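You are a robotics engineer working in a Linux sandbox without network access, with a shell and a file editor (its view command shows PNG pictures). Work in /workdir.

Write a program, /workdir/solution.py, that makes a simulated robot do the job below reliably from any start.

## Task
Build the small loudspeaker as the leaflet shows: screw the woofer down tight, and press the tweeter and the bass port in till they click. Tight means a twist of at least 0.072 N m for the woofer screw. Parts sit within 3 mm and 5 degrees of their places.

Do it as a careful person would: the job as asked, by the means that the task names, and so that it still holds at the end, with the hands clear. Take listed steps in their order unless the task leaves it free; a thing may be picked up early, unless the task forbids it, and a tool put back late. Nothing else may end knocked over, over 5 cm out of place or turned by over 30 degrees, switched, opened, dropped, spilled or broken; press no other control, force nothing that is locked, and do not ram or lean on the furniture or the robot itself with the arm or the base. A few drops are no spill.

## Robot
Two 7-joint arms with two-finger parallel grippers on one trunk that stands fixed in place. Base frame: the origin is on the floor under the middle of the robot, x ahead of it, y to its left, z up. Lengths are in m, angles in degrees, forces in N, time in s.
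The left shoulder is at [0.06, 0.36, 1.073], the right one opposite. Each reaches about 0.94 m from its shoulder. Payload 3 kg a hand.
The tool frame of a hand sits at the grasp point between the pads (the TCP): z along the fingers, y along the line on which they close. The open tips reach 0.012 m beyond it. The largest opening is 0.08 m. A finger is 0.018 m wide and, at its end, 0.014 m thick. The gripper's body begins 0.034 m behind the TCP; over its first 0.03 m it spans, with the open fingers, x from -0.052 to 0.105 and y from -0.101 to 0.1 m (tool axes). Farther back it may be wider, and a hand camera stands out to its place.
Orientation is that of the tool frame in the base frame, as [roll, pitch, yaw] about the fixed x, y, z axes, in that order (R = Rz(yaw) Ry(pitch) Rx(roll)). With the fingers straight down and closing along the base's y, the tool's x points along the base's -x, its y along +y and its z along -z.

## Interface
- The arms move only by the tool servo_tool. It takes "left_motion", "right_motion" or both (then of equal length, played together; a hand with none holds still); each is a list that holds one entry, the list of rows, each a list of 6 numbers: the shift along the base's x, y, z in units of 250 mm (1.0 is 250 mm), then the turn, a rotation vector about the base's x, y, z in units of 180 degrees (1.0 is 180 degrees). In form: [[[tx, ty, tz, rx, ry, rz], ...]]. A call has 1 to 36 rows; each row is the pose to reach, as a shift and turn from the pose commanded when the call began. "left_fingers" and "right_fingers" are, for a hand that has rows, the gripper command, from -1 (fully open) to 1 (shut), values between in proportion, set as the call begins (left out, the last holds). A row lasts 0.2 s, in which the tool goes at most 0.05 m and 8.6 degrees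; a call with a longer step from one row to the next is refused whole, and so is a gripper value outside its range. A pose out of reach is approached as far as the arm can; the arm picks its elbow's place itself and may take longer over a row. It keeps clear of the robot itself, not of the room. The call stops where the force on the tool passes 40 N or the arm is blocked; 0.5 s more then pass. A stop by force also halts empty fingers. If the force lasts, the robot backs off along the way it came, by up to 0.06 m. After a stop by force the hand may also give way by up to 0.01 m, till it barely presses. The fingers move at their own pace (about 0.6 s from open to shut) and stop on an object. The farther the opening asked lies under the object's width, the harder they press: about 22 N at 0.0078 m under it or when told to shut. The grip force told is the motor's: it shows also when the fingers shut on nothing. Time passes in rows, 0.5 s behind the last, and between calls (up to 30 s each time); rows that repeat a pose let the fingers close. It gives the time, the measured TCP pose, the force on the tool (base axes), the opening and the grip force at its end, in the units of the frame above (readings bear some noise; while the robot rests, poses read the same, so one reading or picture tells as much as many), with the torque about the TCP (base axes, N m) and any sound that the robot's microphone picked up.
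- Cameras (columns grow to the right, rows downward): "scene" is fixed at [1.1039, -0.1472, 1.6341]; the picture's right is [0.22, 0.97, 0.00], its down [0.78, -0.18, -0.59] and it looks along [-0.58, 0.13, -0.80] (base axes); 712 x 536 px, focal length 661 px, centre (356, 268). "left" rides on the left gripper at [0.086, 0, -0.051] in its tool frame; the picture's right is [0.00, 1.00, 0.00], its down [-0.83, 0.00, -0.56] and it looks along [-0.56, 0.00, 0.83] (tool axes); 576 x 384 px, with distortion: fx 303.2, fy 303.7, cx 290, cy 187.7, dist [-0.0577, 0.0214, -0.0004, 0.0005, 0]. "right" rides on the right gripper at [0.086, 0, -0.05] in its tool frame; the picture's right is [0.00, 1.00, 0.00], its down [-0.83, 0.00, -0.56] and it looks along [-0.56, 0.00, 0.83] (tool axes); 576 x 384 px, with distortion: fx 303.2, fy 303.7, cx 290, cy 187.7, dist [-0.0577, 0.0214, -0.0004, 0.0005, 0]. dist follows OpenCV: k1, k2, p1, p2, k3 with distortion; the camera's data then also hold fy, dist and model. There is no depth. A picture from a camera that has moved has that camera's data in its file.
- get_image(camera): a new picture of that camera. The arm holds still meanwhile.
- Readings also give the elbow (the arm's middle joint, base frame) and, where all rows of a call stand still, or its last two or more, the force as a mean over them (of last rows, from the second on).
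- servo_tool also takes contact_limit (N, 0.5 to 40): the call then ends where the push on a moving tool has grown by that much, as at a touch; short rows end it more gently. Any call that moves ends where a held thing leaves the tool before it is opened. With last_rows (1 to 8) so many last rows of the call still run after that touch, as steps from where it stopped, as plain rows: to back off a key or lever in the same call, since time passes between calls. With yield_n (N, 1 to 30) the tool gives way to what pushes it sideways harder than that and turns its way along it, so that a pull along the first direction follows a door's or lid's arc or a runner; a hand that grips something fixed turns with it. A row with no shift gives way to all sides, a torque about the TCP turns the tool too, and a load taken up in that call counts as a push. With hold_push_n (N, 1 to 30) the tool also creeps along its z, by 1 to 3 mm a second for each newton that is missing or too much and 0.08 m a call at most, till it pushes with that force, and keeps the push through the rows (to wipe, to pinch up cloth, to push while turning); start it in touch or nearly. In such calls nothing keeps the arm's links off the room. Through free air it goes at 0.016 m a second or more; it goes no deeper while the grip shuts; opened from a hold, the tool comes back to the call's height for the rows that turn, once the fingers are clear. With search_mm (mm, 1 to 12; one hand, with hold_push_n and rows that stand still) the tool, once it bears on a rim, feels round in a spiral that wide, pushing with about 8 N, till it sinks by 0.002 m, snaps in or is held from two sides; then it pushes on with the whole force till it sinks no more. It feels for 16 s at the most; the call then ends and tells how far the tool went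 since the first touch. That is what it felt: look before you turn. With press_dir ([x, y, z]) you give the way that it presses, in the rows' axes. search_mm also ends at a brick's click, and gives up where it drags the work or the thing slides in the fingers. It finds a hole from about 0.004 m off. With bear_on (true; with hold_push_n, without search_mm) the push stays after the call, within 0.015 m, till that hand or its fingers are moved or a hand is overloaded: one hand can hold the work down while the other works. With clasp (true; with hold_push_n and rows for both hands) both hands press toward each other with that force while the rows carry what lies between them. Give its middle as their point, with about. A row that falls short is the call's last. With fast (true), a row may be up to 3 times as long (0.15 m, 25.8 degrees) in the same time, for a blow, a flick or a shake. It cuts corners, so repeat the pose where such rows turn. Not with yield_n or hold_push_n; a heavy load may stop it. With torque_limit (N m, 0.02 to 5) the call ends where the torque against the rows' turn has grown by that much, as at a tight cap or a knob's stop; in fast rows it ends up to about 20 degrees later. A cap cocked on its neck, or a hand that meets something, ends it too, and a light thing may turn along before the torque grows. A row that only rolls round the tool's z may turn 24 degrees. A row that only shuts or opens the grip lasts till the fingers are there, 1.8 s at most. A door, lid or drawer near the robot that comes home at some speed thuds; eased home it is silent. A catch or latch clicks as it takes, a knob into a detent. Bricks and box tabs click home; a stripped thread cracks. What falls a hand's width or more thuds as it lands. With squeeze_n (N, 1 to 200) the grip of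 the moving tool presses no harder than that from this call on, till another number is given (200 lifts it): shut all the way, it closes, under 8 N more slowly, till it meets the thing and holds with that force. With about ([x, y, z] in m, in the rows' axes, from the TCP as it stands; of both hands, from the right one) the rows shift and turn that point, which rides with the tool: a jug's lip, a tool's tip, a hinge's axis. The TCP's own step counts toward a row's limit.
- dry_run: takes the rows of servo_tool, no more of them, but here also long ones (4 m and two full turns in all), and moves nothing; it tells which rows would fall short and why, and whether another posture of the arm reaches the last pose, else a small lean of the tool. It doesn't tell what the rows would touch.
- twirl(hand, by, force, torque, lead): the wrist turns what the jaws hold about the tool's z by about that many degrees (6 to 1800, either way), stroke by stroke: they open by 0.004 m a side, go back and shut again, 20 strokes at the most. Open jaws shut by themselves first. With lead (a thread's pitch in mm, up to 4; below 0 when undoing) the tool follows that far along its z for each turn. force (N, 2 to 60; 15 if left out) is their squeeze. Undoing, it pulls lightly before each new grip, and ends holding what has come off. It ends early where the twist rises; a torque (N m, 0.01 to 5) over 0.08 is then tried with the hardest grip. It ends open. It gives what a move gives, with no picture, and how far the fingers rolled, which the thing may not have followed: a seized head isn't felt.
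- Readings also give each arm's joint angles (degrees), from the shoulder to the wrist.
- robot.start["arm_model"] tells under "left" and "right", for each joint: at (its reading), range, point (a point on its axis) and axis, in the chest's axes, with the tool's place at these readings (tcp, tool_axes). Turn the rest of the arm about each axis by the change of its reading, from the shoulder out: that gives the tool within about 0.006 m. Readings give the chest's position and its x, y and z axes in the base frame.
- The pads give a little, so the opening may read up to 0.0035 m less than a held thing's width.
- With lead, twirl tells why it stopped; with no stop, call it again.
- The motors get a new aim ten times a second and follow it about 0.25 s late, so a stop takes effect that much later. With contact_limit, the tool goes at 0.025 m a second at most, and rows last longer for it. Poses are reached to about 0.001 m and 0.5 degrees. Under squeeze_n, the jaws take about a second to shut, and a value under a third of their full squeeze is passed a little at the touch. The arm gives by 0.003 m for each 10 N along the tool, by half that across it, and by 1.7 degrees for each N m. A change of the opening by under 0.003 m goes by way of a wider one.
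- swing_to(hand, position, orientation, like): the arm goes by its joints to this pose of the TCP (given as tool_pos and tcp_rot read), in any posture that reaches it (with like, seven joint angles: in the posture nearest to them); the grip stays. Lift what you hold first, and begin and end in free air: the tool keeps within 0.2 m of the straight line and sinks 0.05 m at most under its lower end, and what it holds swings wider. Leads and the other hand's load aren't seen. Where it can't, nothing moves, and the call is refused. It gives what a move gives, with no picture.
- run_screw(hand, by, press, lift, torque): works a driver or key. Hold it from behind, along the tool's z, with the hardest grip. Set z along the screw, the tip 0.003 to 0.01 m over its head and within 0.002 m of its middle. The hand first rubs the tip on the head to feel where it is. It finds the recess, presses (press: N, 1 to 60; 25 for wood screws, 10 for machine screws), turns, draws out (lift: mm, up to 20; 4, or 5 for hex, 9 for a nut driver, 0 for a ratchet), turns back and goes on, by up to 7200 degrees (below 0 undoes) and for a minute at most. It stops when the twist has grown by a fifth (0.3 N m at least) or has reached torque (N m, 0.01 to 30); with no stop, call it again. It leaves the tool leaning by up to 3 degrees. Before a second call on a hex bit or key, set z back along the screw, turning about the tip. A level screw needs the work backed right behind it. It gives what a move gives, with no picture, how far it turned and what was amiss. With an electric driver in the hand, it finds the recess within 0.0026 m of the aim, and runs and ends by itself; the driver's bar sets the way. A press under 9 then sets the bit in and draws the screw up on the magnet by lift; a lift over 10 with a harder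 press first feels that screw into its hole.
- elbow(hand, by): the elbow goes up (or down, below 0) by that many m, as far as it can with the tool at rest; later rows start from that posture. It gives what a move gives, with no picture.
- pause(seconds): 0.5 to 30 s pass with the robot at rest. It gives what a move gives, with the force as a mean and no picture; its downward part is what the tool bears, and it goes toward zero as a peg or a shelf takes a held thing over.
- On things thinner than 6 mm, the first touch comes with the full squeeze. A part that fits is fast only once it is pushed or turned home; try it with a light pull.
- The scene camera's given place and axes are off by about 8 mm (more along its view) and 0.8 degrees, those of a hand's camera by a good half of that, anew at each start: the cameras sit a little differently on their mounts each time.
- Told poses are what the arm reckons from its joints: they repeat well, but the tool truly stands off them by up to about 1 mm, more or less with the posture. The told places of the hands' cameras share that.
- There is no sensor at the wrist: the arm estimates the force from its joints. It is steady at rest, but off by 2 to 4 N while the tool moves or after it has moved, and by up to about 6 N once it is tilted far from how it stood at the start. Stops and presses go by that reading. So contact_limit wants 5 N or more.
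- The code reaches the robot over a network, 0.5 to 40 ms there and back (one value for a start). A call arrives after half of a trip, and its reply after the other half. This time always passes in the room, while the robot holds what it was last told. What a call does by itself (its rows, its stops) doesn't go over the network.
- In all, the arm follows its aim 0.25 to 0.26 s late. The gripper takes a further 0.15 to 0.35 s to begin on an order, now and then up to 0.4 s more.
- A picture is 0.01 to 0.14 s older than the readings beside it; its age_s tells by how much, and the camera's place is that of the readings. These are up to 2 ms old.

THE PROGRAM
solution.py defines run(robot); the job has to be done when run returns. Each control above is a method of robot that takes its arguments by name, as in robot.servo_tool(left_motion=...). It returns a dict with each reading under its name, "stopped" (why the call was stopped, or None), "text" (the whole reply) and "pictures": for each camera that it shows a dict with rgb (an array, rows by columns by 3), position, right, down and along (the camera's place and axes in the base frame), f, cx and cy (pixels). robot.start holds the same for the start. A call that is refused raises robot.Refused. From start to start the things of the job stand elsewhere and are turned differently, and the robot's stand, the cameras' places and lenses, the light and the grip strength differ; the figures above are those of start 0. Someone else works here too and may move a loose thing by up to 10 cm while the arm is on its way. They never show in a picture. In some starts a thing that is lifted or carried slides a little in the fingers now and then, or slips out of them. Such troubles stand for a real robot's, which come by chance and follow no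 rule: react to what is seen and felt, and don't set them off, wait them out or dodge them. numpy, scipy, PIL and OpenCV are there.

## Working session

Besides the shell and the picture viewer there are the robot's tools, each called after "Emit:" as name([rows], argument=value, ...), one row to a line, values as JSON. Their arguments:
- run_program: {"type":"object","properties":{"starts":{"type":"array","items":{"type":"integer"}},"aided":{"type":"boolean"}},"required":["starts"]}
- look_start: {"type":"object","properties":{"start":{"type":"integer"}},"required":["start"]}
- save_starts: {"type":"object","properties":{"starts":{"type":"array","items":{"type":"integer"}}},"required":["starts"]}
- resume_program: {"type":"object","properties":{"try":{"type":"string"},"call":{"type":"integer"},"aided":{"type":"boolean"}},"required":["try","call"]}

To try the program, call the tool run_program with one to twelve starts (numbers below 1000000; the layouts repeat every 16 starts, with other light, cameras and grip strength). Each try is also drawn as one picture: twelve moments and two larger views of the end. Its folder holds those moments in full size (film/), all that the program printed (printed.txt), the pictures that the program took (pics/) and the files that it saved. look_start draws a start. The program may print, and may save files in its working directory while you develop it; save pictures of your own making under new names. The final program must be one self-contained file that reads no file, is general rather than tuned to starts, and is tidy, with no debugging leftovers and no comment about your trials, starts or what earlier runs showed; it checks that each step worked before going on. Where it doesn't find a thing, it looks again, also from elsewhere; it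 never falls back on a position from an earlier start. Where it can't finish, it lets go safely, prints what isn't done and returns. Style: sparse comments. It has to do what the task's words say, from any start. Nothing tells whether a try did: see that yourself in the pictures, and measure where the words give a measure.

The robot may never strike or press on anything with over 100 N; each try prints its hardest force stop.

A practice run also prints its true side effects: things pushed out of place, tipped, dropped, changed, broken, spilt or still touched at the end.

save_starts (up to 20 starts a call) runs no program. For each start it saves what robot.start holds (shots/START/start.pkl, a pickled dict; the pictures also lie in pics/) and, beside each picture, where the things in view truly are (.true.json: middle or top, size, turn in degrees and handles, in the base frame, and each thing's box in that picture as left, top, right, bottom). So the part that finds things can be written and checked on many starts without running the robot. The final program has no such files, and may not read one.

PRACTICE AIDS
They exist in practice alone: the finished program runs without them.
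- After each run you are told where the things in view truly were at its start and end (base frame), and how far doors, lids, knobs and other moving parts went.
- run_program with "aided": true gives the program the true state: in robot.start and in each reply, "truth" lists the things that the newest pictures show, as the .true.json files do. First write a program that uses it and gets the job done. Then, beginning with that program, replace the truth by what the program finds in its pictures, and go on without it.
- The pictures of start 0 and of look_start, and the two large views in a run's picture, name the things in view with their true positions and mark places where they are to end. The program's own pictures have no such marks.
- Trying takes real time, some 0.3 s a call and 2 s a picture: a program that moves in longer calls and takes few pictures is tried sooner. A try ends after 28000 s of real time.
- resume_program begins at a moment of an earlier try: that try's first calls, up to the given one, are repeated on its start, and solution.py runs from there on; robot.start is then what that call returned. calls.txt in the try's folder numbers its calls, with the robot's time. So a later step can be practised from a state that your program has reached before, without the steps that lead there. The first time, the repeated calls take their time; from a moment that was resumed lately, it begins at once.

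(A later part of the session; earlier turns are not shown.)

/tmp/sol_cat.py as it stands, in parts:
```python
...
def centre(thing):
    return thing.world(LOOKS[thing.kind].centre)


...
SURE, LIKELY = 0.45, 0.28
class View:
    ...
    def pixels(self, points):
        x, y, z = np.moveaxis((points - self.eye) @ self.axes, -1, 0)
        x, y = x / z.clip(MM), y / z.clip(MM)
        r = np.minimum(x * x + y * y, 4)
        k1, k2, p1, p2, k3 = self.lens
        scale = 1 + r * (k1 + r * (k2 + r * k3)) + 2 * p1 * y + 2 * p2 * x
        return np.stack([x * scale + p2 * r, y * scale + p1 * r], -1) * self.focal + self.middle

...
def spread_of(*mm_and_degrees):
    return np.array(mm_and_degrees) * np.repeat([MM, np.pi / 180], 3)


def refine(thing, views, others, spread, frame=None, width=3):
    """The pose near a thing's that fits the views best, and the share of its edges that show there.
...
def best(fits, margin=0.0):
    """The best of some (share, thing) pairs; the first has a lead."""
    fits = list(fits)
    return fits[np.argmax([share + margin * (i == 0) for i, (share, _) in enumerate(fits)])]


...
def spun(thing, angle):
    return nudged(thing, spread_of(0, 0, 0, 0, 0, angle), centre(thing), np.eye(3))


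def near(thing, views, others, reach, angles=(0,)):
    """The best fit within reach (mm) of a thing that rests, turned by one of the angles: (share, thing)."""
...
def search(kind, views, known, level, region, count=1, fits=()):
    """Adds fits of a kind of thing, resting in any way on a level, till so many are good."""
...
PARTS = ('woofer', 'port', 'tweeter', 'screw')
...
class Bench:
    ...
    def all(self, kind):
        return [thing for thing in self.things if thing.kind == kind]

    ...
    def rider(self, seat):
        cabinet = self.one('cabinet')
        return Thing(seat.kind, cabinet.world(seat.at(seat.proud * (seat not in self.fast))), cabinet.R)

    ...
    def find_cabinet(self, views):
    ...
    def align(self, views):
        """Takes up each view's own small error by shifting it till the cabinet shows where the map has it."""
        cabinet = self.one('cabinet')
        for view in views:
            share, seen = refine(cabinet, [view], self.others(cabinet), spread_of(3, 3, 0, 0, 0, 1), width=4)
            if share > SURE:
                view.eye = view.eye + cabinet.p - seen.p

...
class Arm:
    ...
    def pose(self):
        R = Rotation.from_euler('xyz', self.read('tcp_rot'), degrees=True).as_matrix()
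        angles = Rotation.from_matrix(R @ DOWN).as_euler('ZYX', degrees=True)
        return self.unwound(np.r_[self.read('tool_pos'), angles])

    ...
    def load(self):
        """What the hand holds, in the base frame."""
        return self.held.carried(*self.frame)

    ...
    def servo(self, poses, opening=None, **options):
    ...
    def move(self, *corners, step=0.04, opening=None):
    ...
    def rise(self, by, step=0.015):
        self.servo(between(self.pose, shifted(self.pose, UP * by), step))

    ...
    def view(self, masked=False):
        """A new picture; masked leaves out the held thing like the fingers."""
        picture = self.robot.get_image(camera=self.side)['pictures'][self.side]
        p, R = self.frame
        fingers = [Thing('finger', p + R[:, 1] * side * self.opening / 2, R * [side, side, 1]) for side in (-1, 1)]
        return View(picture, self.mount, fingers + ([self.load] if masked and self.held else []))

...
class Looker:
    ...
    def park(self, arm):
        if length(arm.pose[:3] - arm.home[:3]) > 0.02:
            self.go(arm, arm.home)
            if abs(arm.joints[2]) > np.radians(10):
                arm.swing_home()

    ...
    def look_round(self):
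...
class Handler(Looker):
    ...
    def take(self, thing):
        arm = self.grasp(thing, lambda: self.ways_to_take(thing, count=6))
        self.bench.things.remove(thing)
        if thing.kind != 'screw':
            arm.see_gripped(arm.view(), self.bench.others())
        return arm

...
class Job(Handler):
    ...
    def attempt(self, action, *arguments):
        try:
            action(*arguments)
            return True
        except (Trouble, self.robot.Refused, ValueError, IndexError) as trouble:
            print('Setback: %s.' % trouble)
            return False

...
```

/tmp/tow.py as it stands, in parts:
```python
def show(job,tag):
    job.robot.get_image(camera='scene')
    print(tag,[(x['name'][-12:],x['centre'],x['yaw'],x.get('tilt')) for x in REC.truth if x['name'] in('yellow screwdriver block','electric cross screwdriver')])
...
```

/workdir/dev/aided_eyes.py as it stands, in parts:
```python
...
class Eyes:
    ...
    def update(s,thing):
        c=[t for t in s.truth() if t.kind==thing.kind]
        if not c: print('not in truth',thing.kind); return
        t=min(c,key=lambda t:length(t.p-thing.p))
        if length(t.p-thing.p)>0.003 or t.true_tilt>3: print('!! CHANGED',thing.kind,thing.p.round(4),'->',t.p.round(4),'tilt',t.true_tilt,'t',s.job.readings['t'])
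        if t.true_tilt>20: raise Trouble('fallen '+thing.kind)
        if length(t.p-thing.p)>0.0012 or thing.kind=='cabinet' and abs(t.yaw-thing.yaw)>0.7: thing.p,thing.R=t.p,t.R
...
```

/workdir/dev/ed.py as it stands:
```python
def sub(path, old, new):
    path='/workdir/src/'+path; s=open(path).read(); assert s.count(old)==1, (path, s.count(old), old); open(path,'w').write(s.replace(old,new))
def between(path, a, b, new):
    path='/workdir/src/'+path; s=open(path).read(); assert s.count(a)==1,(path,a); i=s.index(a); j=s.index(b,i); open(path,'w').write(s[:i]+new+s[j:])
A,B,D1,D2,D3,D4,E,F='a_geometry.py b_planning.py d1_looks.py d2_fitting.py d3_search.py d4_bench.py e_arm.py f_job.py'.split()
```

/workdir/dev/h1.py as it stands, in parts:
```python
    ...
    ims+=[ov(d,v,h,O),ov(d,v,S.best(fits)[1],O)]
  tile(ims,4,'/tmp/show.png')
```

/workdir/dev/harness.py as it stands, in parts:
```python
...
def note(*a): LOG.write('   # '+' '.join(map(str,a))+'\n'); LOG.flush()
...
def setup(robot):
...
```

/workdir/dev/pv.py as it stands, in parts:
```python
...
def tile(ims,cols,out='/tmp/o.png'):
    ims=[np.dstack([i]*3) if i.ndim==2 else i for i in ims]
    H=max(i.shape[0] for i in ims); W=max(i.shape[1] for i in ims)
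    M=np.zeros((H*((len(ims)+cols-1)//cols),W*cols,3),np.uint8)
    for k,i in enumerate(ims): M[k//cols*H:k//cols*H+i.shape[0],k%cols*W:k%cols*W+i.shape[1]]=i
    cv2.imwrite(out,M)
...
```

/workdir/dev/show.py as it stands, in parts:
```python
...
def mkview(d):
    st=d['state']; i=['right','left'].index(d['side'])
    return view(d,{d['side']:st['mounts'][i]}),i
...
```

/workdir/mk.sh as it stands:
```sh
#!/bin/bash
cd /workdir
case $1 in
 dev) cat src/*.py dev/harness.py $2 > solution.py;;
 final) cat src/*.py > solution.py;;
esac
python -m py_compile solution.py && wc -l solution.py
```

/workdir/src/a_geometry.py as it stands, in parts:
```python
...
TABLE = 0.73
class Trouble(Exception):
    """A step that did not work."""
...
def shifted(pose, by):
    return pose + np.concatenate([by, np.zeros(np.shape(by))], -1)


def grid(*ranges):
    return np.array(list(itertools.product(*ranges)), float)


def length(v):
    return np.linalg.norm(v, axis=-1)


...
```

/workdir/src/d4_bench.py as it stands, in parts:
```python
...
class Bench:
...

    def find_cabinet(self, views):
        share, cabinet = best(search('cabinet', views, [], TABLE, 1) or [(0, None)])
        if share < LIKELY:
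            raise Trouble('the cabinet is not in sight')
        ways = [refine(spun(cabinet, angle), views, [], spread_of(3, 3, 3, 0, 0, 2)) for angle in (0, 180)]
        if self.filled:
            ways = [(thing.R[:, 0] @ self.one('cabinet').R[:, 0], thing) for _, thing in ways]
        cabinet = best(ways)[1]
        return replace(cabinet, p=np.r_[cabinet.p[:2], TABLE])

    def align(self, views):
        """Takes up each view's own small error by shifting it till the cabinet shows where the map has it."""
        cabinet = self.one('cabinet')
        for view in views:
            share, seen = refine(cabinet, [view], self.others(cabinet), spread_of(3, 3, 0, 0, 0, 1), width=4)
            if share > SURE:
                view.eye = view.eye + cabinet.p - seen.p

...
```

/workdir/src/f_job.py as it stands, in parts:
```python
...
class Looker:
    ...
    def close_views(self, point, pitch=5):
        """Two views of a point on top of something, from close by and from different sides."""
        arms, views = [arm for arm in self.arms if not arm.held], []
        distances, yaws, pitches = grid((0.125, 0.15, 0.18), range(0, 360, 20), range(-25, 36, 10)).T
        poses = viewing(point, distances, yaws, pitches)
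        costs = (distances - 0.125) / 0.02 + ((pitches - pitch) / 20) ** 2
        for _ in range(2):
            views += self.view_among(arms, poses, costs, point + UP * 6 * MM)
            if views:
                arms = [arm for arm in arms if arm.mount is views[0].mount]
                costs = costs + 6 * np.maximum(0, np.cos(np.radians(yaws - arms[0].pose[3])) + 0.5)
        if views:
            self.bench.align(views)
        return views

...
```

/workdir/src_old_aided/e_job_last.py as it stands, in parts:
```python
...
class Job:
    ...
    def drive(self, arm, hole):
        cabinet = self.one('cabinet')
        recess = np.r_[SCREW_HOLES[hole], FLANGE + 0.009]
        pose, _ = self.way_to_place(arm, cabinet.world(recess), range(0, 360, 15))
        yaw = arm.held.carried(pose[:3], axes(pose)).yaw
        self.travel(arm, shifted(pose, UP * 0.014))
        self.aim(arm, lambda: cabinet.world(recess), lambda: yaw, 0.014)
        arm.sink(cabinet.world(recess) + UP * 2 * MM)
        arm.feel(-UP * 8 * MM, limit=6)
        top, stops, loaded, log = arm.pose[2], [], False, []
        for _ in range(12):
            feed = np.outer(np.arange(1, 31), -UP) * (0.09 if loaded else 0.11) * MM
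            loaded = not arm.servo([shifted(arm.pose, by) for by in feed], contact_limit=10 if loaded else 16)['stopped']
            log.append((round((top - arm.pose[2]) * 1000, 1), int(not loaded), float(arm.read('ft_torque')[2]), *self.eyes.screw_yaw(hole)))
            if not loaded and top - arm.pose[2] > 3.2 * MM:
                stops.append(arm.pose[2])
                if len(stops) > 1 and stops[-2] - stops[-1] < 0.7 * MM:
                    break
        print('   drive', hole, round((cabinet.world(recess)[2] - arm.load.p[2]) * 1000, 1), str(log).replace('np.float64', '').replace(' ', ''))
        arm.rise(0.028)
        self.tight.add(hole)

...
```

View /tmp/o.png

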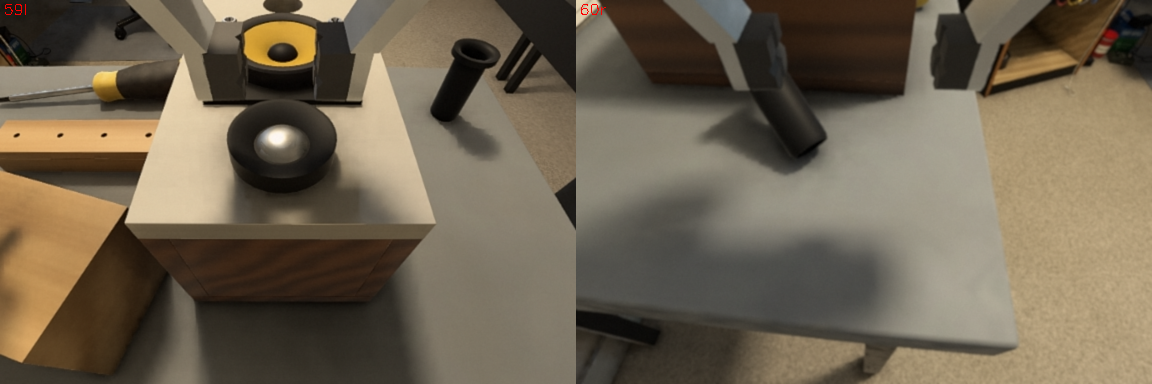

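```bash
cd /workdir/dev && python - <<'E'
from ed import *
between(D4,"    def find_cabinet(self, views):","    def align(self, views):",'''    def find_cabinet(self, views):
        riders = [self.rider(seat) for seat in self.filled]
        fits = [near(cabinet, views, riders, 8, (-3, 0, 3)) for cabinet in self.all('cabinet')]
        share, cabinet = best(search('cabinet', views, [], TABLE, 1, 1, fits) or [(0, None)])
        if share < LIKELY:
            raise Trouble('the cabinet is not in sight')
        ways = [refine(spun(cabinet, angle), views, riders, spread_of(3, 3, 3, 0, 0, 2)) for angle in (0, 180)]
        if self.filled:
            ways = [(thing.R[:, 0] @ self.one('cabinet').R[:, 0], thing) for _, thing in ways]
        cabinet = best(ways)[1]
        return replace(cabinet, p=np.r_[cabinet.p[:2], TABLE])

''')
sub(F,"grid((0.125, 0.15, 0.18), range(0, 360, 20), range(-25, 36, 10)).T","grid((0.125, 0.15, 0.18, 0.22, 0.27), range(0, 360, 20), range(-25, 36, 10)).T")
sub(F,"costs = costs + 6 * np.maximum(0, np.cos(np.radians(yaws - arms[0].pose[3])) + 0.5)","costs = costs + 8 * np.maximum(0, np.cos(np.radians(yaws - arms[0].pose[3])) + 0.5)")
E
cat > /tmp/drop.py <<'E'

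def run(robot):
    job=setup(robot); job.look_round(); b=job.bench
    rng=np.random.default_rng(int(abs(b.one('cabinet').p[0])*1e6))
    for t in b.all('screw')+b.all('port')+b.all('tweeter'):
        def one():
            arm=job.take(t); arm.rise(rng.uniform(.015,.05)); arm.held=None
            arm.servo(between(arm.pose,shifted(arm.pose,np.r_[0,0,.09]),.008),arm.opening+.012)
            b.things.append(t)
            arm.view()
        job.attempt(one)
    note('SECOND')
    job.attempt(job.look_round)
    print([(t.kind,(centre(t)*1000).round().tolist(),round(t.tilt)) for t in b.things if t.kind in PARTS])
    for a in job.arms: job.park(a)
E
cd /workdir && ./mk.sh dev /tmp/drop.py
```

```text
1924 solution.py
```

Emit:
run_program(starts=[3,6,12,15], aided=true)

```text
start 3: the program ran to its end; ended at 394 s after 182 calls; force stops 0; side effects: nearfield screw on the floor; picture: runs/040_start3/film.png
truly, at the start (base frame, m): loudspeaker cabinet middle [0.527, -0.002, 0.78], turned 3.0 degrees; woofer middle [0.538, 0.168, 0.753], turned -91.0 degrees; woofer screw middle [0.365, -0.05, 0.74], turned 75.0 degrees; woofer screw middle [0.61, 0.133, 0.74], turned -167.0 degrees; woofer screw middle [0.607, -0.142, 0.74], turned 38.0 degrees; woofer screw middle [0.628, 0.029, 0.74], turned 100.0 degrees; tweeter middle [0.411, 0.141, 0.742], turned 161.0 degrees; bass port middle [0.389, -0.006, 0.762], turned 173.0 degrees; loudspeaker leaflet middle [0.576, 0.328, 0.863], turned 2.0 degrees; electric cross screwdriver middle [0.717, 0.112, 0.889], turned -17.0 degrees; way bar (green end pushed in: it drives in; red: o middle [0.715, 0.108, 0.838], slid to 0.005 (shut -0.005, open 0.005); electric cross screwdriver shaft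 middle [0.717, 0.113, 0.785], turned to -0.0 degrees (shut 0.0, open 360.0); yellow screwdriver block middle [0.717, 0.113, 0.765], turned -17.0 degrees; cross screwdriver middle [0.74, -0.1, 0.745], turned -11.0 degrees
truly, at the end (base frame, m): loudspeaker cabinet middle [0.527, -0.002, 0.78], turned 3.0 degrees; woofer middle [0.538, 0.168, 0.753], turned -91.0 degrees; woofer screw middle [0.352, -0.052, 0.733], turned 97.0 degrees; woofer screw middle [0.614, -0.125, 0.733], turned 12.0 degrees; woofer screw middle [0.629, 0.028, 0.74], turned 100.0 degrees; tweeter middle [0.411, 0.133, 0.742], turned 161.0 degrees; bass port middle [0.461, -0.073, 0.745], turned -180.0 degrees
truly, parts that move: way bar (green end pushed in: it drives in; red: o slides from -5 (shut) to 5 (open) mm: 5 at the start, 5 to 5 on the way, 5 at the end; electric cross screwdriver shaft turns from 0 (shut) to 360 (open) degrees: -0 at the start, -0 to -0 on the way, -0 at the end
  call 75 move<follow_route<park<travel< ['heard: thud']
[('woofer', [538.0, 168.0, 753.0], 0), ('tweeter', [411.0, 133.0, 743.0], 0), ('screw', [629.0, 28.0, 740.0], 0), ('screw', [829.0, -115.0, 737.0], 98)]

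start 6: the program ran to its end; ended at 338 s after 166 calls; force stops 0; side effects: none; picture: runs/040_start6/film.png
truly, at the start (base frame, m): loudspeaker cabinet middle [0.55, 0.071, 0.78], turned 6.0 degrees; woofer middle [0.406, 0.094, 0.753], turned -78.0 degrees; woofer screw middle [0.548, 0.261, 0.74], turned 129.0 degrees; woofer screw middle [0.683, -0.043, 0.74], turned 73.0 degrees; woofer screw middle [0.814, 0.095, 0.74], turned 36.0 degrees; woofer screw middle [0.597, -0.057, 0.74], turned 131.0 degrees; tweeter middle [0.419, 0.271, 0.742], turned -79.0 degrees; bass port middle [0.434, -0.014, 0.762], turned -56.0 degrees; loudspeaker leaflet middle [0.607, 0.432, 0.863], turned -1.0 degrees; electric cross screwdriver middle [0.726, 0.229, 0.889], turned 0.0 degrees; way bar (green end pushed in: it drives in; red: o middle [0.726, 0.224, 0.838], slid to 0.005 (shut -0.005, open 0.005); electric cross screwdriver shaft middle [0.726, 0.23, 0.785], turned to -0.0 degrees (shut 0.0, open 360.0); yellow screwdriver block middle [0.726, 0.23, 0.765], turned 0.0 degrees; cross screwdriver middle [0.746, 0.01, 0.745], turned 1.0 degrees; woofer screw block middle [0.715, 0.073, 0.742], turned 0.0 degrees
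truly, at the end (base frame, m): loudspeaker cabinet middle [0.55, 0.071, 0.78], turned 6.0 degrees; woofer middle [0.406, 0.094, 0.753], turned -78.0 degrees; woofer screw middle [0.532, 0.255, 0.733], turned 119.0 degrees; woofer screw middle [0.714, -0.032, 0.733], turned 103.0 degrees; woofer screw middle [0.806, 0.07, 0.74], turned -75.0 degrees; woofer screw middle [0.598, -0.056, 0.74], turned 131.0 degrees; tweeter middle [0.418, 0.269, 0.742], turned -79.0 degrees; bass port middle [0.434, -0.013, 0.762], turned -56.0 degrees
truly, parts that move: way bar (green end pushed in: it drives in; red: o slides from -5 (shut) to 5 (open) mm: 5 at the start, 5 to 5 on the way, 5 at the end; electric cross screwdriver shaft turns from 0 (shut) to 360 (open) degrees: -0 at the start, -0 to -0 on the way, -0 at the end
  call 75 move<follow_route<park<travel< ['heard: thud']
[('woofer', [405.0, 95.0, 753.0], 0), ('port', [434.0, -13.0, 762.0], 0), ('tweeter', [417.0, 270.0, 743.0], 0), ('screw', [597.0, -57.0, 740.0], 0), ('screw', [838.0, 12.0, 734.0], 83)]

start 12: the program ran to its end; ended at 314 s after 148 calls; force stops 0; side effects: none; picture: runs/040_start12/film.png
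truly, at the start (base frame, m): loudspeaker cabinet middle [0.555, -0.012, 0.78], turned 0.0 degrees; woofer middle [0.426, -0.016, 0.753], turned 24.0 degrees; woofer screw middle [0.478, -0.149, 0.74], turned -128.0 degrees; woofer screw middle [0.642, 0.115, 0.74], turned -150.0 degrees; woofer screw middle [0.8, -0.043, 0.74], turned 134.0 degrees; woofer screw middle [0.559, 0.108, 0.74], turned 54.0 degrees; tweeter middle [0.387, 0.088, 0.742], turned 83.0 degrees; bass port middle [0.493, 0.128, 0.762], turned 168.0 degrees; loudspeaker leaflet middle [0.591, 0.319, 0.863], turned -7.0 degrees; electric cross screwdriver middle [0.725, 0.089, 0.889], turned -13.0 degrees; way bar (green end pushed in: it drives in; red: o middle [0.724, 0.085, 0.838], slid to 0.005 (shut -0.005, open 0.005); electric cross screwdriver shaft middle [0.725, 0.09, 0.785], turned to -0.0 degrees (shut 0.0, open 360.0); yellow screwdriver block middle [0.726, 0.09, 0.765], turned -13.0 degrees; woofer screw block middle [0.715, -0.027, 0.742], turned 0.0 degrees
truly, at the end (base frame, m): loudspeaker cabinet middle [0.555, -0.012, 0.78], turned 0.0 degrees; woofer middle [0.426, -0.016, 0.753], turned 24.0 degrees; woofer screw middle [0.46, -0.154, 0.733], turned -84.0 degrees; woofer screw middle [0.794, -0.051, 0.733], turned 145.0 degrees; tweeter middle [0.386, 0.09, 0.742], turned 83.0 degrees; bass port middle [0.5, 0.178, 0.762], turned 164.0 degrees
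truly, parts that move: way bar (green end pushed in: it drives in; red: o slides from -5 (shut) to 5 (open) mm: 5 at the start, 5 to 5 on the way, 5 at the end; electric cross screwdriver shaft turns from 0 (shut) to 360 (open) degrees: -0 at the start, -0 to -0 on the way, -0 at the end
Setback: Trouble('the port is not where it was seen') call 92 pic 28 ['take', 'grasp', 'locate']
[('woofer', [426.0, -15.0, 753.0], 0), ('port', [501.0, 179.0, 762.0], 0), ('tweeter', [387.0, 91.0, 743.0], 0), ('screw', [559.0, 109.0, 740.0], 0), ('screw', [644.0, 115.0, 740.0], 0)]

start 15: the program ran to its end; ended at 397 s after 186 calls; force stops 0; side effects: nearfield screw on the floor; picture: runs/040_start15/film.png
truly, at the start (base frame, m): loudspeaker cabinet middle [0.551, 0.005, 0.78], turned 0.0 degrees; woofer middle [0.411, 0.013, 0.753], turned 33.0 degrees; woofer screw middle [0.825, 0.045, 0.74], turned -161.0 degrees; woofer screw middle [0.6, 0.146, 0.74], turned -3.0 degrees; woofer screw middle [0.54, 0.161, 0.74], turned -84.0 degrees; woofer screw middle [0.742, 0.017, 0.74], turned -9.0 degrees; tweeter middle [0.496, 0.198, 0.742], turned -89.0 degrees; bass port middle [0.409, -0.091, 0.762], turned 62.0 degrees; loudspeaker leaflet middle [0.612, 0.35, 0.863], turned -1.0 degrees; cross screwdriver middle [0.729, -0.118, 0.745], turned 2.0 degrees; woofer screw block middle [0.715, -0.027, 0.742], turned 0.0 degrees; electric cross screwdriver middle [0.732, 0.117, 0.889], turned -6.0 degrees; way bar (green end pushed in: it drives in; red: o middle [0.732, 0.112, 0.838], slid to 0.005 (shut -0.005, open 0.005); driver valve middle [0.899, -0.092, 0.786], turned -115.0 degrees; power valve middle [0.899, -0.012, 0.804], turned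 -130.0 degrees; electric cross screwdriver shaft middle [0.732, 0.117, 0.785], turned to -0.0 degrees (shut 0.0, open 360.0)
truly, at the end (base frame, m): loudspeaker cabinet middle [0.551, 0.005, 0.78], turned 0.0 degrees; woofer middle [0.411, 0.013, 0.753], turned 33.0 degrees; woofer screw middle [0.825, 0.045, 0.74], turned -161.0 degrees; woofer screw middle [0.599, 0.146, 0.74], turned -3.0 degrees; woofer screw middle [0.533, 0.162, 0.733], turned -87.0 degrees; tweeter middle [0.502, 0.201, 0.742], turned -89.0 degrees; bass port middle [0.461, -0.043, 0.746], turned 121.0 degrees
truly, parts that move: way bar (green end pushed in: it drives in; red: o slides from -5 (shut) to 5 (open) mm: 5 at the start, 5 to 5 on the way, 5 at the end; electric cross screwdriver shaft turns from 0 (shut) to 360 (open) degrees: -0 at the start, -0 to -0 on the way, -0 at the end
  call 53 rise<travel<close_views<look_r ['left hand out of reach, approached as far as the arm can: row 14 (row 14: the arm is stret']
  call 83 swing_home<park<travel<approac ['heard: thud']
Setback: Trouble('the port is not where it was seen') call 105 pic 32 ['take', 'grasp', 'locate']
  call 151 rise<travel<close_views<look_r ['left hand out of reach, approached as far as the arm can: row 14 (row 14: the arm is stret']
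[('woofer', [412.0, 14.0, 753.0], 0), ('tweeter', [502.0, 202.0, 743.0], 0), ('screw', [600.0, 146.0, 740.0], 0), ('port', [461.0, -43.0, 745.0], 85)]
```

```bash
cd /workdir && cat > dev/tr.py <<'E'
import pickle,glob,sys,numpy as np
# tr.py run [names]: when things moved, by the truth beside each picture
last={}
for f in sorted(glob.glob('/workdir/runs/%s/p*.pkl'%sys.argv[1])):
    d=pickle.load(open(f,'rb'))
    for x in d['last'].get('truth',[]):
        if not any(k in x['name'] for k in (sys.argv[2:] or ['port','tweeter','woofer'])) or 'block' in x['name']: continue
        L=last.setdefault(x['name'],[]); c=np.array(x['centre'])
        if not any(np.linalg.norm(c-o)<.003 for o in L):
            L.append(c); print(f[-7:-4],d['call'],d['tag'][:28],x['name'],x['centre'],x.get('tilt'))
E
python dev/tr.py 040_start15 port; python dev/tr.py 040_start12 port; grep -B8 "^105 pic" runs/040_start15/log.txt | cut -c1-200;  grep -B8 "^92 pic" runs/040_start12/log.txt | cut -c1-200
```

```text
001 3 view_about<survey<look_round bass port [0.409, -0.091, 0.762] 0
032 105 grasp<take<one bass port [0.463, -0.047, 0.747] 83
033 108 grasp<take<one bass port [0.461, -0.043, 0.746] 85
001 3 view_about<survey<look_round bass port [0.493, 0.128, 0.762] 0
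028 92 grasp<take<one bass port [0.5, 0.178, 0.763] 0
97 t205.0 l fingers<grasp<take<one [0.5403, 0.1607, 0.754] [-172.4, 4.9, 110.1] w0.0077 F[-0.3, 0.1, -1.5] q[-2, 34, 20, 129, -8, 22, -47] 
98 t206.5 l fingers<grasp<take<one [0.5403, 0.1607, 0.754] [-172.4, 4.9, 110.1] w0.0077 F[-0.5, 0.0, -1.4] q[-2, 34, 20, 129, -8, 22, -47] 
99 t207.4 l rise<one [0.5406, 0.1615, 0.7727] [-172.4, 4.9, 110.1] w0.0077 F[-0.1, -0.4, -3.5] q[-3, 31, 22, 130, -6, 24, -48] 
100 t210.4 l one [0.5404, 0.1613, 0.8617] [-172.4, 4.9, 110.1] w0.0198 F[-0.4, 0.4, -1.7] q[-8, 18, 28, 132, 0, 35, -51] 
101 pic 31 left one
102 t213.5 l move<follow_route<park<travel<approach<grasp<take<one [0.4996, 0.3098, 1.291] [-179.8, 0.1, 179.9] w0.0198 F[-0.2, 0.3, -3.1] q[-22, -21, 22, 107, 8, 93, -1] 
103 t214.9 l swing_home<park<travel<approach<grasp<take<one [0.5003, 0.3102, 1.2899] [-179.8, 0.0, 179.9] w0.0198 F[0.5, 0.7, -2.1] q[2, -19, 3, 107, 1, 92, 5] 
104 t217.9 r move<follow_route<travel<approach<grasp<take<one [0.4082, -0.0902, 0.8254] [180.0, -5.0, -169.9] w0.0497 F[-1.0, 0.5, -1.5] q[17, 13, 19, 146, -5, 26, 30] 
105 pic 32 right grasp<take<one
84 t169.8 l feel<grasp<take<one [0.6464, 0.1133, 0.756] [-179.8, 4.9, -179.8] w0.019 F[-1.2, 0.0, 1.0] q[17, 42, 6, 108, -13, 25, 32] 
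85 t171.7 l fingers<grasp<take<one [0.6463, 0.1133, 0.7561] [-179.8, 4.9, -179.8] w0.0078 F[-0.7, 0.1, 0.9] q[17, 42, 6, 108, -13, 25, 32] 
86 t173.3 l fingers<grasp<take<one [0.6463, 0.1133, 0.7561] [-179.8, 4.9, -179.8] w0.0078 F[-0.7, 0.2, 0.8] q[17, 42, 6, 108, -13, 25, 32] 
87 t174.2 l rise<one [0.6456, 0.1136, 0.7741] [-179.8, 4.8, -179.8] w0.0078 F[-0.4, -0.5, -0.3] q[17, 40, 6, 110, -12, 26, 32] 
88 t177.2 l one [0.6463, 0.1139, 0.864] [-179.8, 4.8, -179.8] w0.0197 F[0.8, 0.3, 0.4] q[15, 29, 8, 112, -10, 35, 30] 
89 pic 27 left one
90 t180.4 l move<follow_route<park<travel<approach<grasp<take<one [0.4998, 0.3091, 1.2893] [179.9, 0.4, -180.0] w0.0197 F[0.8, 0.0, 0.3] q[4, -20, 2, 107, 0, 92, 6] 
91 t184.6 r move<follow_route<travel<approach<grasp<take<one [0.4939, 0.1289, 0.8256] [-179.9, -0.3, -90.1] w0.0496 F[1.1, 0.1, -1.3] q[31, 39, 19, 102, -18, 42, -30] 
92 pic 28 right grasp<take<one
```

```bash
cd /workdir && cat > /tmp/x1.py <<'E'

def run(robot):
    robot.start.setdefault('arm_model',pickle.load(open('/workdir/shots/15/start.pkl','rb'))['arm_model'])
    robot.start.setdefault('chest position',[0,0,1.073])
    rd=dict(robot.start); arm=Arm(robot,'right',rd)
    rd.update(robot.pause(seconds=.5))
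    goal=np.r_[0.4082,-0.0902,0.8254,10,5,0]; a=arm.pose
    for s in (.4,.6,.7,.8,.9,.95,1):
        arm.move(a+(goal-a)*s); robot.pause(seconds=1)
        o=robot.get_image(camera='scene')
        print(arm.pose[:3]*1000,[(x['centre'],x.get('tilt')) for x in o['truth'] if x['name']=='bass port'])
E
./mk.sh dev /tmp/x1.py; sed -n '100,106p' runs/040_start15/calls.txt | cut -c1-120
```

```text
1920 solution.py
100 210.4 s servo_tool
101 210.4 s get_image
102 213.5 s servo_tool
103 214.9 s swing_to
104 217.9 s servo_tool
105 218.0 s get_image
106 221.0 s servo_tool
```

Emit:
resume_program(try="040_start15", call=103, aided=true)

```text
start 15: the program ran to its end; ended at 234 s after 22 calls; force stops 0; side effects: nearfield screw on the floor; picture: runs/041_start15/film.png
truly, at the start (base frame, m): loudspeaker cabinet middle [0.551, 0.005, 0.78], turned 0.0 degrees; woofer middle [0.411, 0.013, 0.753], turned 33.0 degrees; woofer screw middle [0.825, 0.045, 0.74], turned -161.0 degrees; woofer screw middle [0.6, 0.146, 0.74], turned -3.0 degrees; woofer screw middle [0.54, 0.161, 0.74], turned -84.0 degrees; woofer screw middle [0.742, 0.017, 0.74], turned -9.0 degrees; tweeter middle [0.496, 0.198, 0.742], turned -89.0 degrees; bass port middle [0.409, -0.091, 0.762], turned 62.0 degrees; loudspeaker leaflet middle [0.612, 0.35, 0.863], turned -1.0 degrees; cross screwdriver middle [0.729, -0.118, 0.745], turned 2.0 degrees; woofer screw block middle [0.715, -0.027, 0.742], turned 0.0 degrees; electric cross screwdriver middle [0.732, 0.117, 0.889], turned -6.0 degrees; way bar (green end pushed in: it drives in; red: o middle [0.732, 0.112, 0.838], slid to 0.005 (shut -0.005, open 0.005); driver valve middle [0.899, -0.092, 0.786],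 turned -115.0 degrees; power valve middle [0.899, -0.012, 0.804], turned -130.0 degrees; electric cross screwdriver shaft middle [0.732, 0.117, 0.785], turned to -0.0 degrees (shut 0.0, open 360.0)
truly, at the end (base frame, m): loudspeaker cabinet middle [0.551, 0.005, 0.78], turned 0.0 degrees; woofer middle [0.411, 0.013, 0.753], turned 33.0 degrees; woofer screw middle [0.825, 0.045, 0.74], turned -161.0 degrees; woofer screw middle [0.599, 0.146, 0.74], turned -3.0 degrees; woofer screw middle [0.533, 0.162, 0.733], turned -87.0 degrees; woofer screw middle [0.47, -0.421, 0.003], turned -64.0 degrees; tweeter middle [0.496, 0.198, 0.742], turned -89.0 degrees; bass port middle [0.461, -0.043, 0.746], turned 121.0 degrees; cross screwdriver middle [0.729, -0.118, 0.745], turned 2.0 degrees; woofer screw block middle [0.715, -0.027, 0.742], turned 0.0 degrees; way bar (green end pushed in: it drives in; red: o middle [0.732, 0.112, 0.838], slid to 0.005 (shut -0.005, open 0.005); electric cross screwdriver shaft middle [0.732, 0.117, 0.785], turned to -0.0 degrees (shut 0.0, open 360.0); yellow screwdriver block middle [0.732, 0.118, 0.765], turned -6.0 degrees; electric cross screwdriver middle [0.732, 0.117, 0.889], turned -6.0 degrees
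truly, parts that move: way bar (green end pushed in: it drives in; red: o slides from -5 (shut) to 5 (open) mm: 5 at the start, 5 to 5 on the way, 5 at the end; electric cross screwdriver shaft turns from 0 (shut) to 360 (open) degrees: -0 at the start, -0 to -0 on the way, -0 at the end
[ 450.9 -263.8 1050.4] [([0.409, -0.091, 0.762], 0)]
[ 437.2 -206.5  975.2] [([0.409, -0.091, 0.762], 0)]
[ 429.1 -176.5  937.4] [([0.409, -0.091, 0.762], 0)]
[ 423.1 -148.2  900.7] [([0.409, -0.091, 0.762], 0)]
[ 415.  -119.8  862.3] [([0.409, -0.091, 0.762], 0)]
[ 412.  -104.3  844.2] []
[408.2 -90.2 825.7] []
```

```bash
cd /workdir && for r in 3 6 12 15; do echo "== $r"; grep "# search screw\|SECOND\|# search port" runs/040_start$r/log.txt | sed 's/np.float64//g; s/\.0//g; s/((/(/g; s/), \[/ [/g' | cut -c1-260; grep "pic" runs/040_start$r/log.txt | awk '{print $3 substr($4,1,1) ":" substr($5,1,4)}' | tr '\n' ' ' | cut -c100-900; echo; done; cat dev/vis.py | head -40
```

```text
== 3
   # search port 17 [(0.72 [388, -6, 730], 0), (09 [493, 149, 730], 0), (09 [527, 114, 730], 0)]
   # search screw 17 [(0.55 [607, -143, 730], 0), (0.49 [628, 29, 730], 0), (0.43 [610, 133, 730], 0), (0.4 [364, -51, 730], 0), (0.24 [569, 205, 730], 0), (0.15 [872, 97, 730], 0)]
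   # SECOND
   # search port 9 [(0.67 [461, -41, 743], 85), (0.22 [409, 130, 730], 0), (04 [728, 163, 730], 0), (02 [386, -3, 730], 0), (0 [525, 109, 730], 0), (0 [454, 27, 742], 93)]
   # search screw 9 [(0.55 [629, 28, 730], 0), (0.38 [445, -103, 730], 0), (0.47 [821, -111, 738], 98), (0.46 [609, -134, 732], 83), (0.31 [359, -49, 730], 0), (0.28 [473, -104, 730], 0)]
   # search port 2 [(0.45 [460, -42, 742], 82), (07 [471, -88, 895], 180)]
   # search port 2 [(0 [415, 142, 730], 0)]
   # search screw 2 [(0.21 [444, -103, 730], 0), (0.28 [472, -100, 750], 180)]
   # search screw 2 [(0.33 [611, -135, 732], 83), (09 [627, -131, 730], 0)]
   # search screw 2 [(0.3 [360, -51, 732], 83)]
   # search screw 2 [(0.28 [475, -104, 730], 0), (08 [491, -92, 830], 0)]
   # search screw 2 [(0.22 [458, -106, 730], 0), (0.23 [441, -89, 732], 83), (0.22 [477, -104, 750], 180), (0 [476, -84, 730], 0)]
   # search screw 2 [(0.23 [468, -43, 730], 0), (0.21 [465, -38, 732], 83)]
13l:view 14r:view 15r:view 16r:view 17r:view 18r:gras 19r:one 20l:gras 21l:gras 22l:one 23r:gras 24r:one 25l:gras 26l:one 27r:gras 28r:take 29r:one 30l:gras 31l:take 32l:one 33r:view 34r:view 35r:view 36r:view 37r:view 38l:view 39l:view 40l:view 41l:view 42r:clos 43r:clos 44l:clos 45l:clos 46l:clos 47l:clos 48r:clos 49r:clos 50r:clos 51r:clos 52r:clos 53r:clos 54l:clos 55l:clos 56l:clos 57l:clos 

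== 6
   # search port 17 [(0.82 [433, -14, 730], 0), (0.12 [377, 366, 730], 0), (06 [370, 109, 730], 0), (0 [515, 182, 730], 0)]
   # search screw 17 [(0.49 [597, -57, 730], 0), (0.47 [683, -43, 730], 0), (0.39 [548, 261, 730], 0), (0.36 [815, 95, 730], 0), (0.16 [335, 153, 730], 0), (0.15 [335, -29, 730], 0)]
   # search screw 2 [(0.42 [547, 262, 730], 0)]
   # search screw 2 [(0.51 [813, 95, 730], 0)]
   # SECOND
   # search port 9 [(0.85 [434, -13, 730], 0)]
   # search screw 9 [(0.66 [597, -57, 730], 0), (0.45 [828, 15, 732], 83), (0.32 [538, 256, 730], 0), (0.4 [721, -24, 734], 104), (0.28 [806, 70, 730], 0), (0.24 [881, -19, 730], 0)]
   # search screw 2 [(0.32 [522, 253, 732], 83), (0.1 [538, 268, 730], 0)]
   # search screw 2 [(0.29 [704, -33, 732], 83)]
   # search screw 2 [(0.38 [807, 69, 750], 180)]
   # search screw 2 [(0.16 [613, -24, 730], 0), (0.17 [619, -6, 850], 180), (05 [618, -7, 730], 0), (0.15 [596, -7, 832], 83), (0 [611, 4, 732], 83)]
13l:view 14r:view 15r:view 16r:view 17r:view 18l:clos 19l:clos 20l:clos 21l:clos 22r:gras 23r:one 24r:gras 25r:one 26l:gras 27l:one 28l:gras 29l:one 30r:gras 31r:take 32r:one 33l:gras 34l:take 35l:one 36r:view 37r:view 38r:view 39r:view 40r:view 41l:view 42l:view 43l:view 44l:view 45l:clos 46l:clos 47r:clos 48r:clos 49l:clos 50l:clos 51r:clos 52r:clos 

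== 12
   # search port 17 [(0.71 [494, 128, 730], 0), (0 [535, 102, 730], 0), (0 [489, -11, 730], 0), (0 [633, -64, 730], 0)]
   # search screw 17 [(0.63 [559, 108, 730], 0), (0.47 [478, -150, 730], 0), (0.42 [801, -44, 730], 0), (0.39 [643, 115, 730], 0), (0.23 [462, -14, 730], 0), (0.21 [641, -10, 730], 0)]
   # search screw 2 [(0.45 [643, 115, 730], 0)]
   # SECOND
   # search port 9 [(0.74 [501, 179, 730], 0), (05 [489, 130, 730], 0), (04 [484, 44, 730], 0), (0 [562, 102, 730], 0), (0 [487, -2, 730], 0), (0 [730, 140, 730], 0)]
   # search screw 9 [(0.71 [559, 109, 730], 0), (0.49 [644, 115, 730], 0), (0.41 [816, -93, 732], 83), (0.28 [789, -52, 730], 0), (0.38 [469, -150, 732], 83), (0.23 [397, 110, 730], 0)]
   # search screw 2 [(0.36 [801, -42, 732], 83), (0.12 [781, -47, 730], 0)]
   # search screw 2 [(0.33 [470, -150, 732], 83)]
   # search screw 2 [(0.21 [523, -43, 832], 83)]
   # search screw 2 [(0.16 [541, 14, 832], 83), (08 [547, 25, 830], 0)]
13l:view 14r:view 15r:view 16r:view 17r:view 18l:clos 19l:clos 20l:gras 21l:one 22r:gras 23r:one 24r:gras 25r:one 26l:gras 27l:one 28r:gras 29r:gras 30r:take 31r:one 32r:view 33r:view 34r:view 35r:view 36r:view 37l:view 38l:view 39l:view 40l:view 41r:clos 42r:clos 43r:clos 44r:clos 45r:clos 46r:clos 47r:clos 48r:clos 

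== 15
   # search port 17 [(0.75 [409, -90, 730], 0), (0.12 [510, 166, 730], 0), (06 [828, -126, 730], 0), (05 [379, -10, 730], 0)]
   # search screw 17 [(0.44 [743, 17, 730], 0), (0.39 [600, 147, 730], 0), (0.38 [826, 44, 730], 0), (0.36 [540, 162, 730], 0), (0.21 [641, -8, 730], 0), (0.17 [336, 121, 730], 0)]
   # search screw 2 [(0.46 [600, 147, 730], 0)]
   # search screw 2 [(0.31 [827, 46, 730], 0), (0.2 [840, 62, 732], 83), (0.14 [844, 63, 750], 180)]
   # search screw 2 [(0.35 [539, 162, 730], 0)]
   # search screw 2 [(0.12 [649, -6, 730], 0), (0.11 [629, -29, 732], 83), (0 [651, -27, 732], 83), (0 [643, -24, 750], 180)]
   # SECOND
   # search port 9 [(0.72 [488, -24, 743], 85), (05 [565, 122, 730], 0), (03 [360, 347, 730], 0), (01 [407, -97, 730], 0)]
   # search screw 9 [(0.48 [600, 146, 730], 0), (0.4 [444, -71, 730], 0), (0.37 [826, 45, 730], 0), (0.35 [428, -47, 730], 0), (0.34 [533, 161, 730], 0), (0.26 [447, 19, 730], 0)]
   # search port 2 [(0.55 [487, -24, 743], 85)]
   # search screw 2 [(0.27 [822, 45, 730], 0), (0.2 [838, 62, 732], 83)]
   # search screw 2 [(0.33 [543, 163, 732], 83)]
   # search screw 2 []
   # search screw 2 [(0.13 [470, -5, 730], 0), (0.22 [497, -26, 832], 83), (0.14 [484, -7, 732], 83), (0 [453, -34, 732], 83)]
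   # search screw 2 [(0.19 [485, -47, 730], 0), (0.15 [496, -50, 851], 172), (0.1 [481, -58, 750], 180)]
13l:view 14r:view 15r:view 16r:view 17r:view 18r:clos 19r:clos 20l:clos 21l:clos 22l:clos 23l:clos 24r:clos 25r:clos 26r:gras 27r:one 28l:gras 29l:one 30l:gras 31l:one 32r:gras 33l:gras 34l:take 35l:one 36r:view 37r:view 38r:view 39r:view 40r:view 41l:view 42l:view 43l:view 44l:view 45r:clos 46r:clos 47l:clos 48l:clos 49l:clos 50l:clos 51r:clos 52r:clos 53l:clos 54l:clos 55r:clos 56r:clos 

import sys; sys.path.insert(0,'/workdir/dev')
from tw import *; import cv2,os; from pv import tile
S=load_src()
np.set_printoptions(precision=2,suppress=True,linewidth=170)
MID={'cabinet':.05,'woofer':.023,'tweeter':.0125,'port':.0325,'screw':.01,'stand':.035,'block':.012,'hand driver':.015,'leaflet':.133,'driver':.153,'rack':.013}
KIND['valve rack']='rack'
def pk(run,n): return pickle.load(open('/workdir/runs/%s/p%03d.pkl'%(run,n),'rb'))
def count(run): return len(glob.glob('/workdir/runs/%s/p*.pkl'%run))
def tool(d):
    L=d['last']; s=d['side']; return np.array(L[s+'_tool_pos']),S.Rotation.from_euler('xyz',L[s+'_tcp_rot'],degrees=True).as_matrix(),L[s+'_grip_width']
def view(d,mounts):
    p,R,w=tool(d)
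    F=[S.Thing('finger',p+R[:,1]*s*w/2,R*[s,s,1]) for s in(-1,1)]
    return S.View(d['pic'],mounts[d['side']],F)
def true_things(d):
    out=[]
    for t in d['last']['truth']:
        k=KIND.get(t['name'])
        if not k: continue
        p=np.array(t['centre'])-S.UP*MID[k]; R=S.turn(t['yaw'])
        if abs(p[2]-.73)<.0011: p[2]=.73
        if k=='driver':
            sh=[x for x in d['last']['truth'] if x['name'].endswith('shaft')]
            if sh: p=np.array(sh[0]['pivot'])
        if k=='hand driver': p=p-R[:,0]*0.102+S.UP*.0155; R=R@S.turn(0,90)
        if k=='leaflet': p=p-R[:,1]*0.0965; R=R@S.turn(0,0,60)
        th=S.Thing(k,p,R); th.true_tilt=t.get('tilt',0); out.append(th)
    return out
def overlay(v,things,sel=None,k=2,crop=None,gain=1,raw=None):
    im=cv2.resize(np.clip((v.rgb if raw is None else raw)[...,::-1]*gain,0,255).astype(np.uint8),None,fx=k,fy=k,interpolation=cv2.INTER_CUBIC); A=[]
    for t in sel or things:
        e=S.Edges(v,t,[o for o in things if o is not t])
        if not len(e): continue
        o,s=e.peaks(); m=(s*np.exp(-.5*o**2)).max(1); A.append(e.at)
        for u,x in zip(e.at,m): cv2.circle(im,tuple(int(c) for c in np.round((u+.5)*k-.5)),1 if k>1.5 else 0,(0,255,0) if x>.4 else (0,0,255),-1)
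    if crop:
        A=A or [v.pixels(sel[0].p[None])]
        A=np.vstack(A); c=((A.min(0)+A.max(0))/2*k).astype(int); im=cv2.copyMakeBorder(im,crop,crop,crop,crop,0); im=im[c[1]+crop//2:c[1]+crop*3//2,c[0]+crop//2:c[0]+crop*3//2]
    return np.ascontiguousarray(im[::-1,::-1])
```

```bash
cd /workdir/dev && cat > c1.py <<'E'
from h1 import *
# c1.py run/n:x,y ... crops round a table point
ims=[]
for a in sys.argv[1:]:
    r,rest=a.split('/'); ns,xy=rest.split(':'); x,y=map(float,xy.split(','))
    for n in ns.split(','):
        d=pk('040_start'+r,int(n)); v,i=mkview(d); c=v.pixels(np.array([[x/1e3,y/1e3,.736]]))[0].astype(int)
        im=cv2.copyMakeBorder(d['pic']['rgb'][...,::-1].copy(),40,40,40,40,0)[c[1]:c[1]+80,c[0]:c[0]+80][::-1,::-1]
        im=cv2.resize(im,None,fx=2.4,fy=2.4,interpolation=cv2.INTER_CUBIC); cv2.putText(im,'%s/%s %.0f'%(r,n,S.length(v.eye-[x/1e3,y/1e3,.736])*1000),(3,14),0,.5,(0,0,255),1); ims.append(im)
tile(ims,6,'/tmp/show.png')
E
python c1.py 3/48,49:614,-125 3/50,51:352,-52 6/45,46:532,255 6/47,48:714,-32 6/49,50:806,70 12/41,42:794,-51 12/43,44:460,-154 15/49,50:533,162 15/47,48:825,45 15/20,21:825,45 15/22,23:540,161 3/46,47:445,-103
```

```text
(no output)
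```

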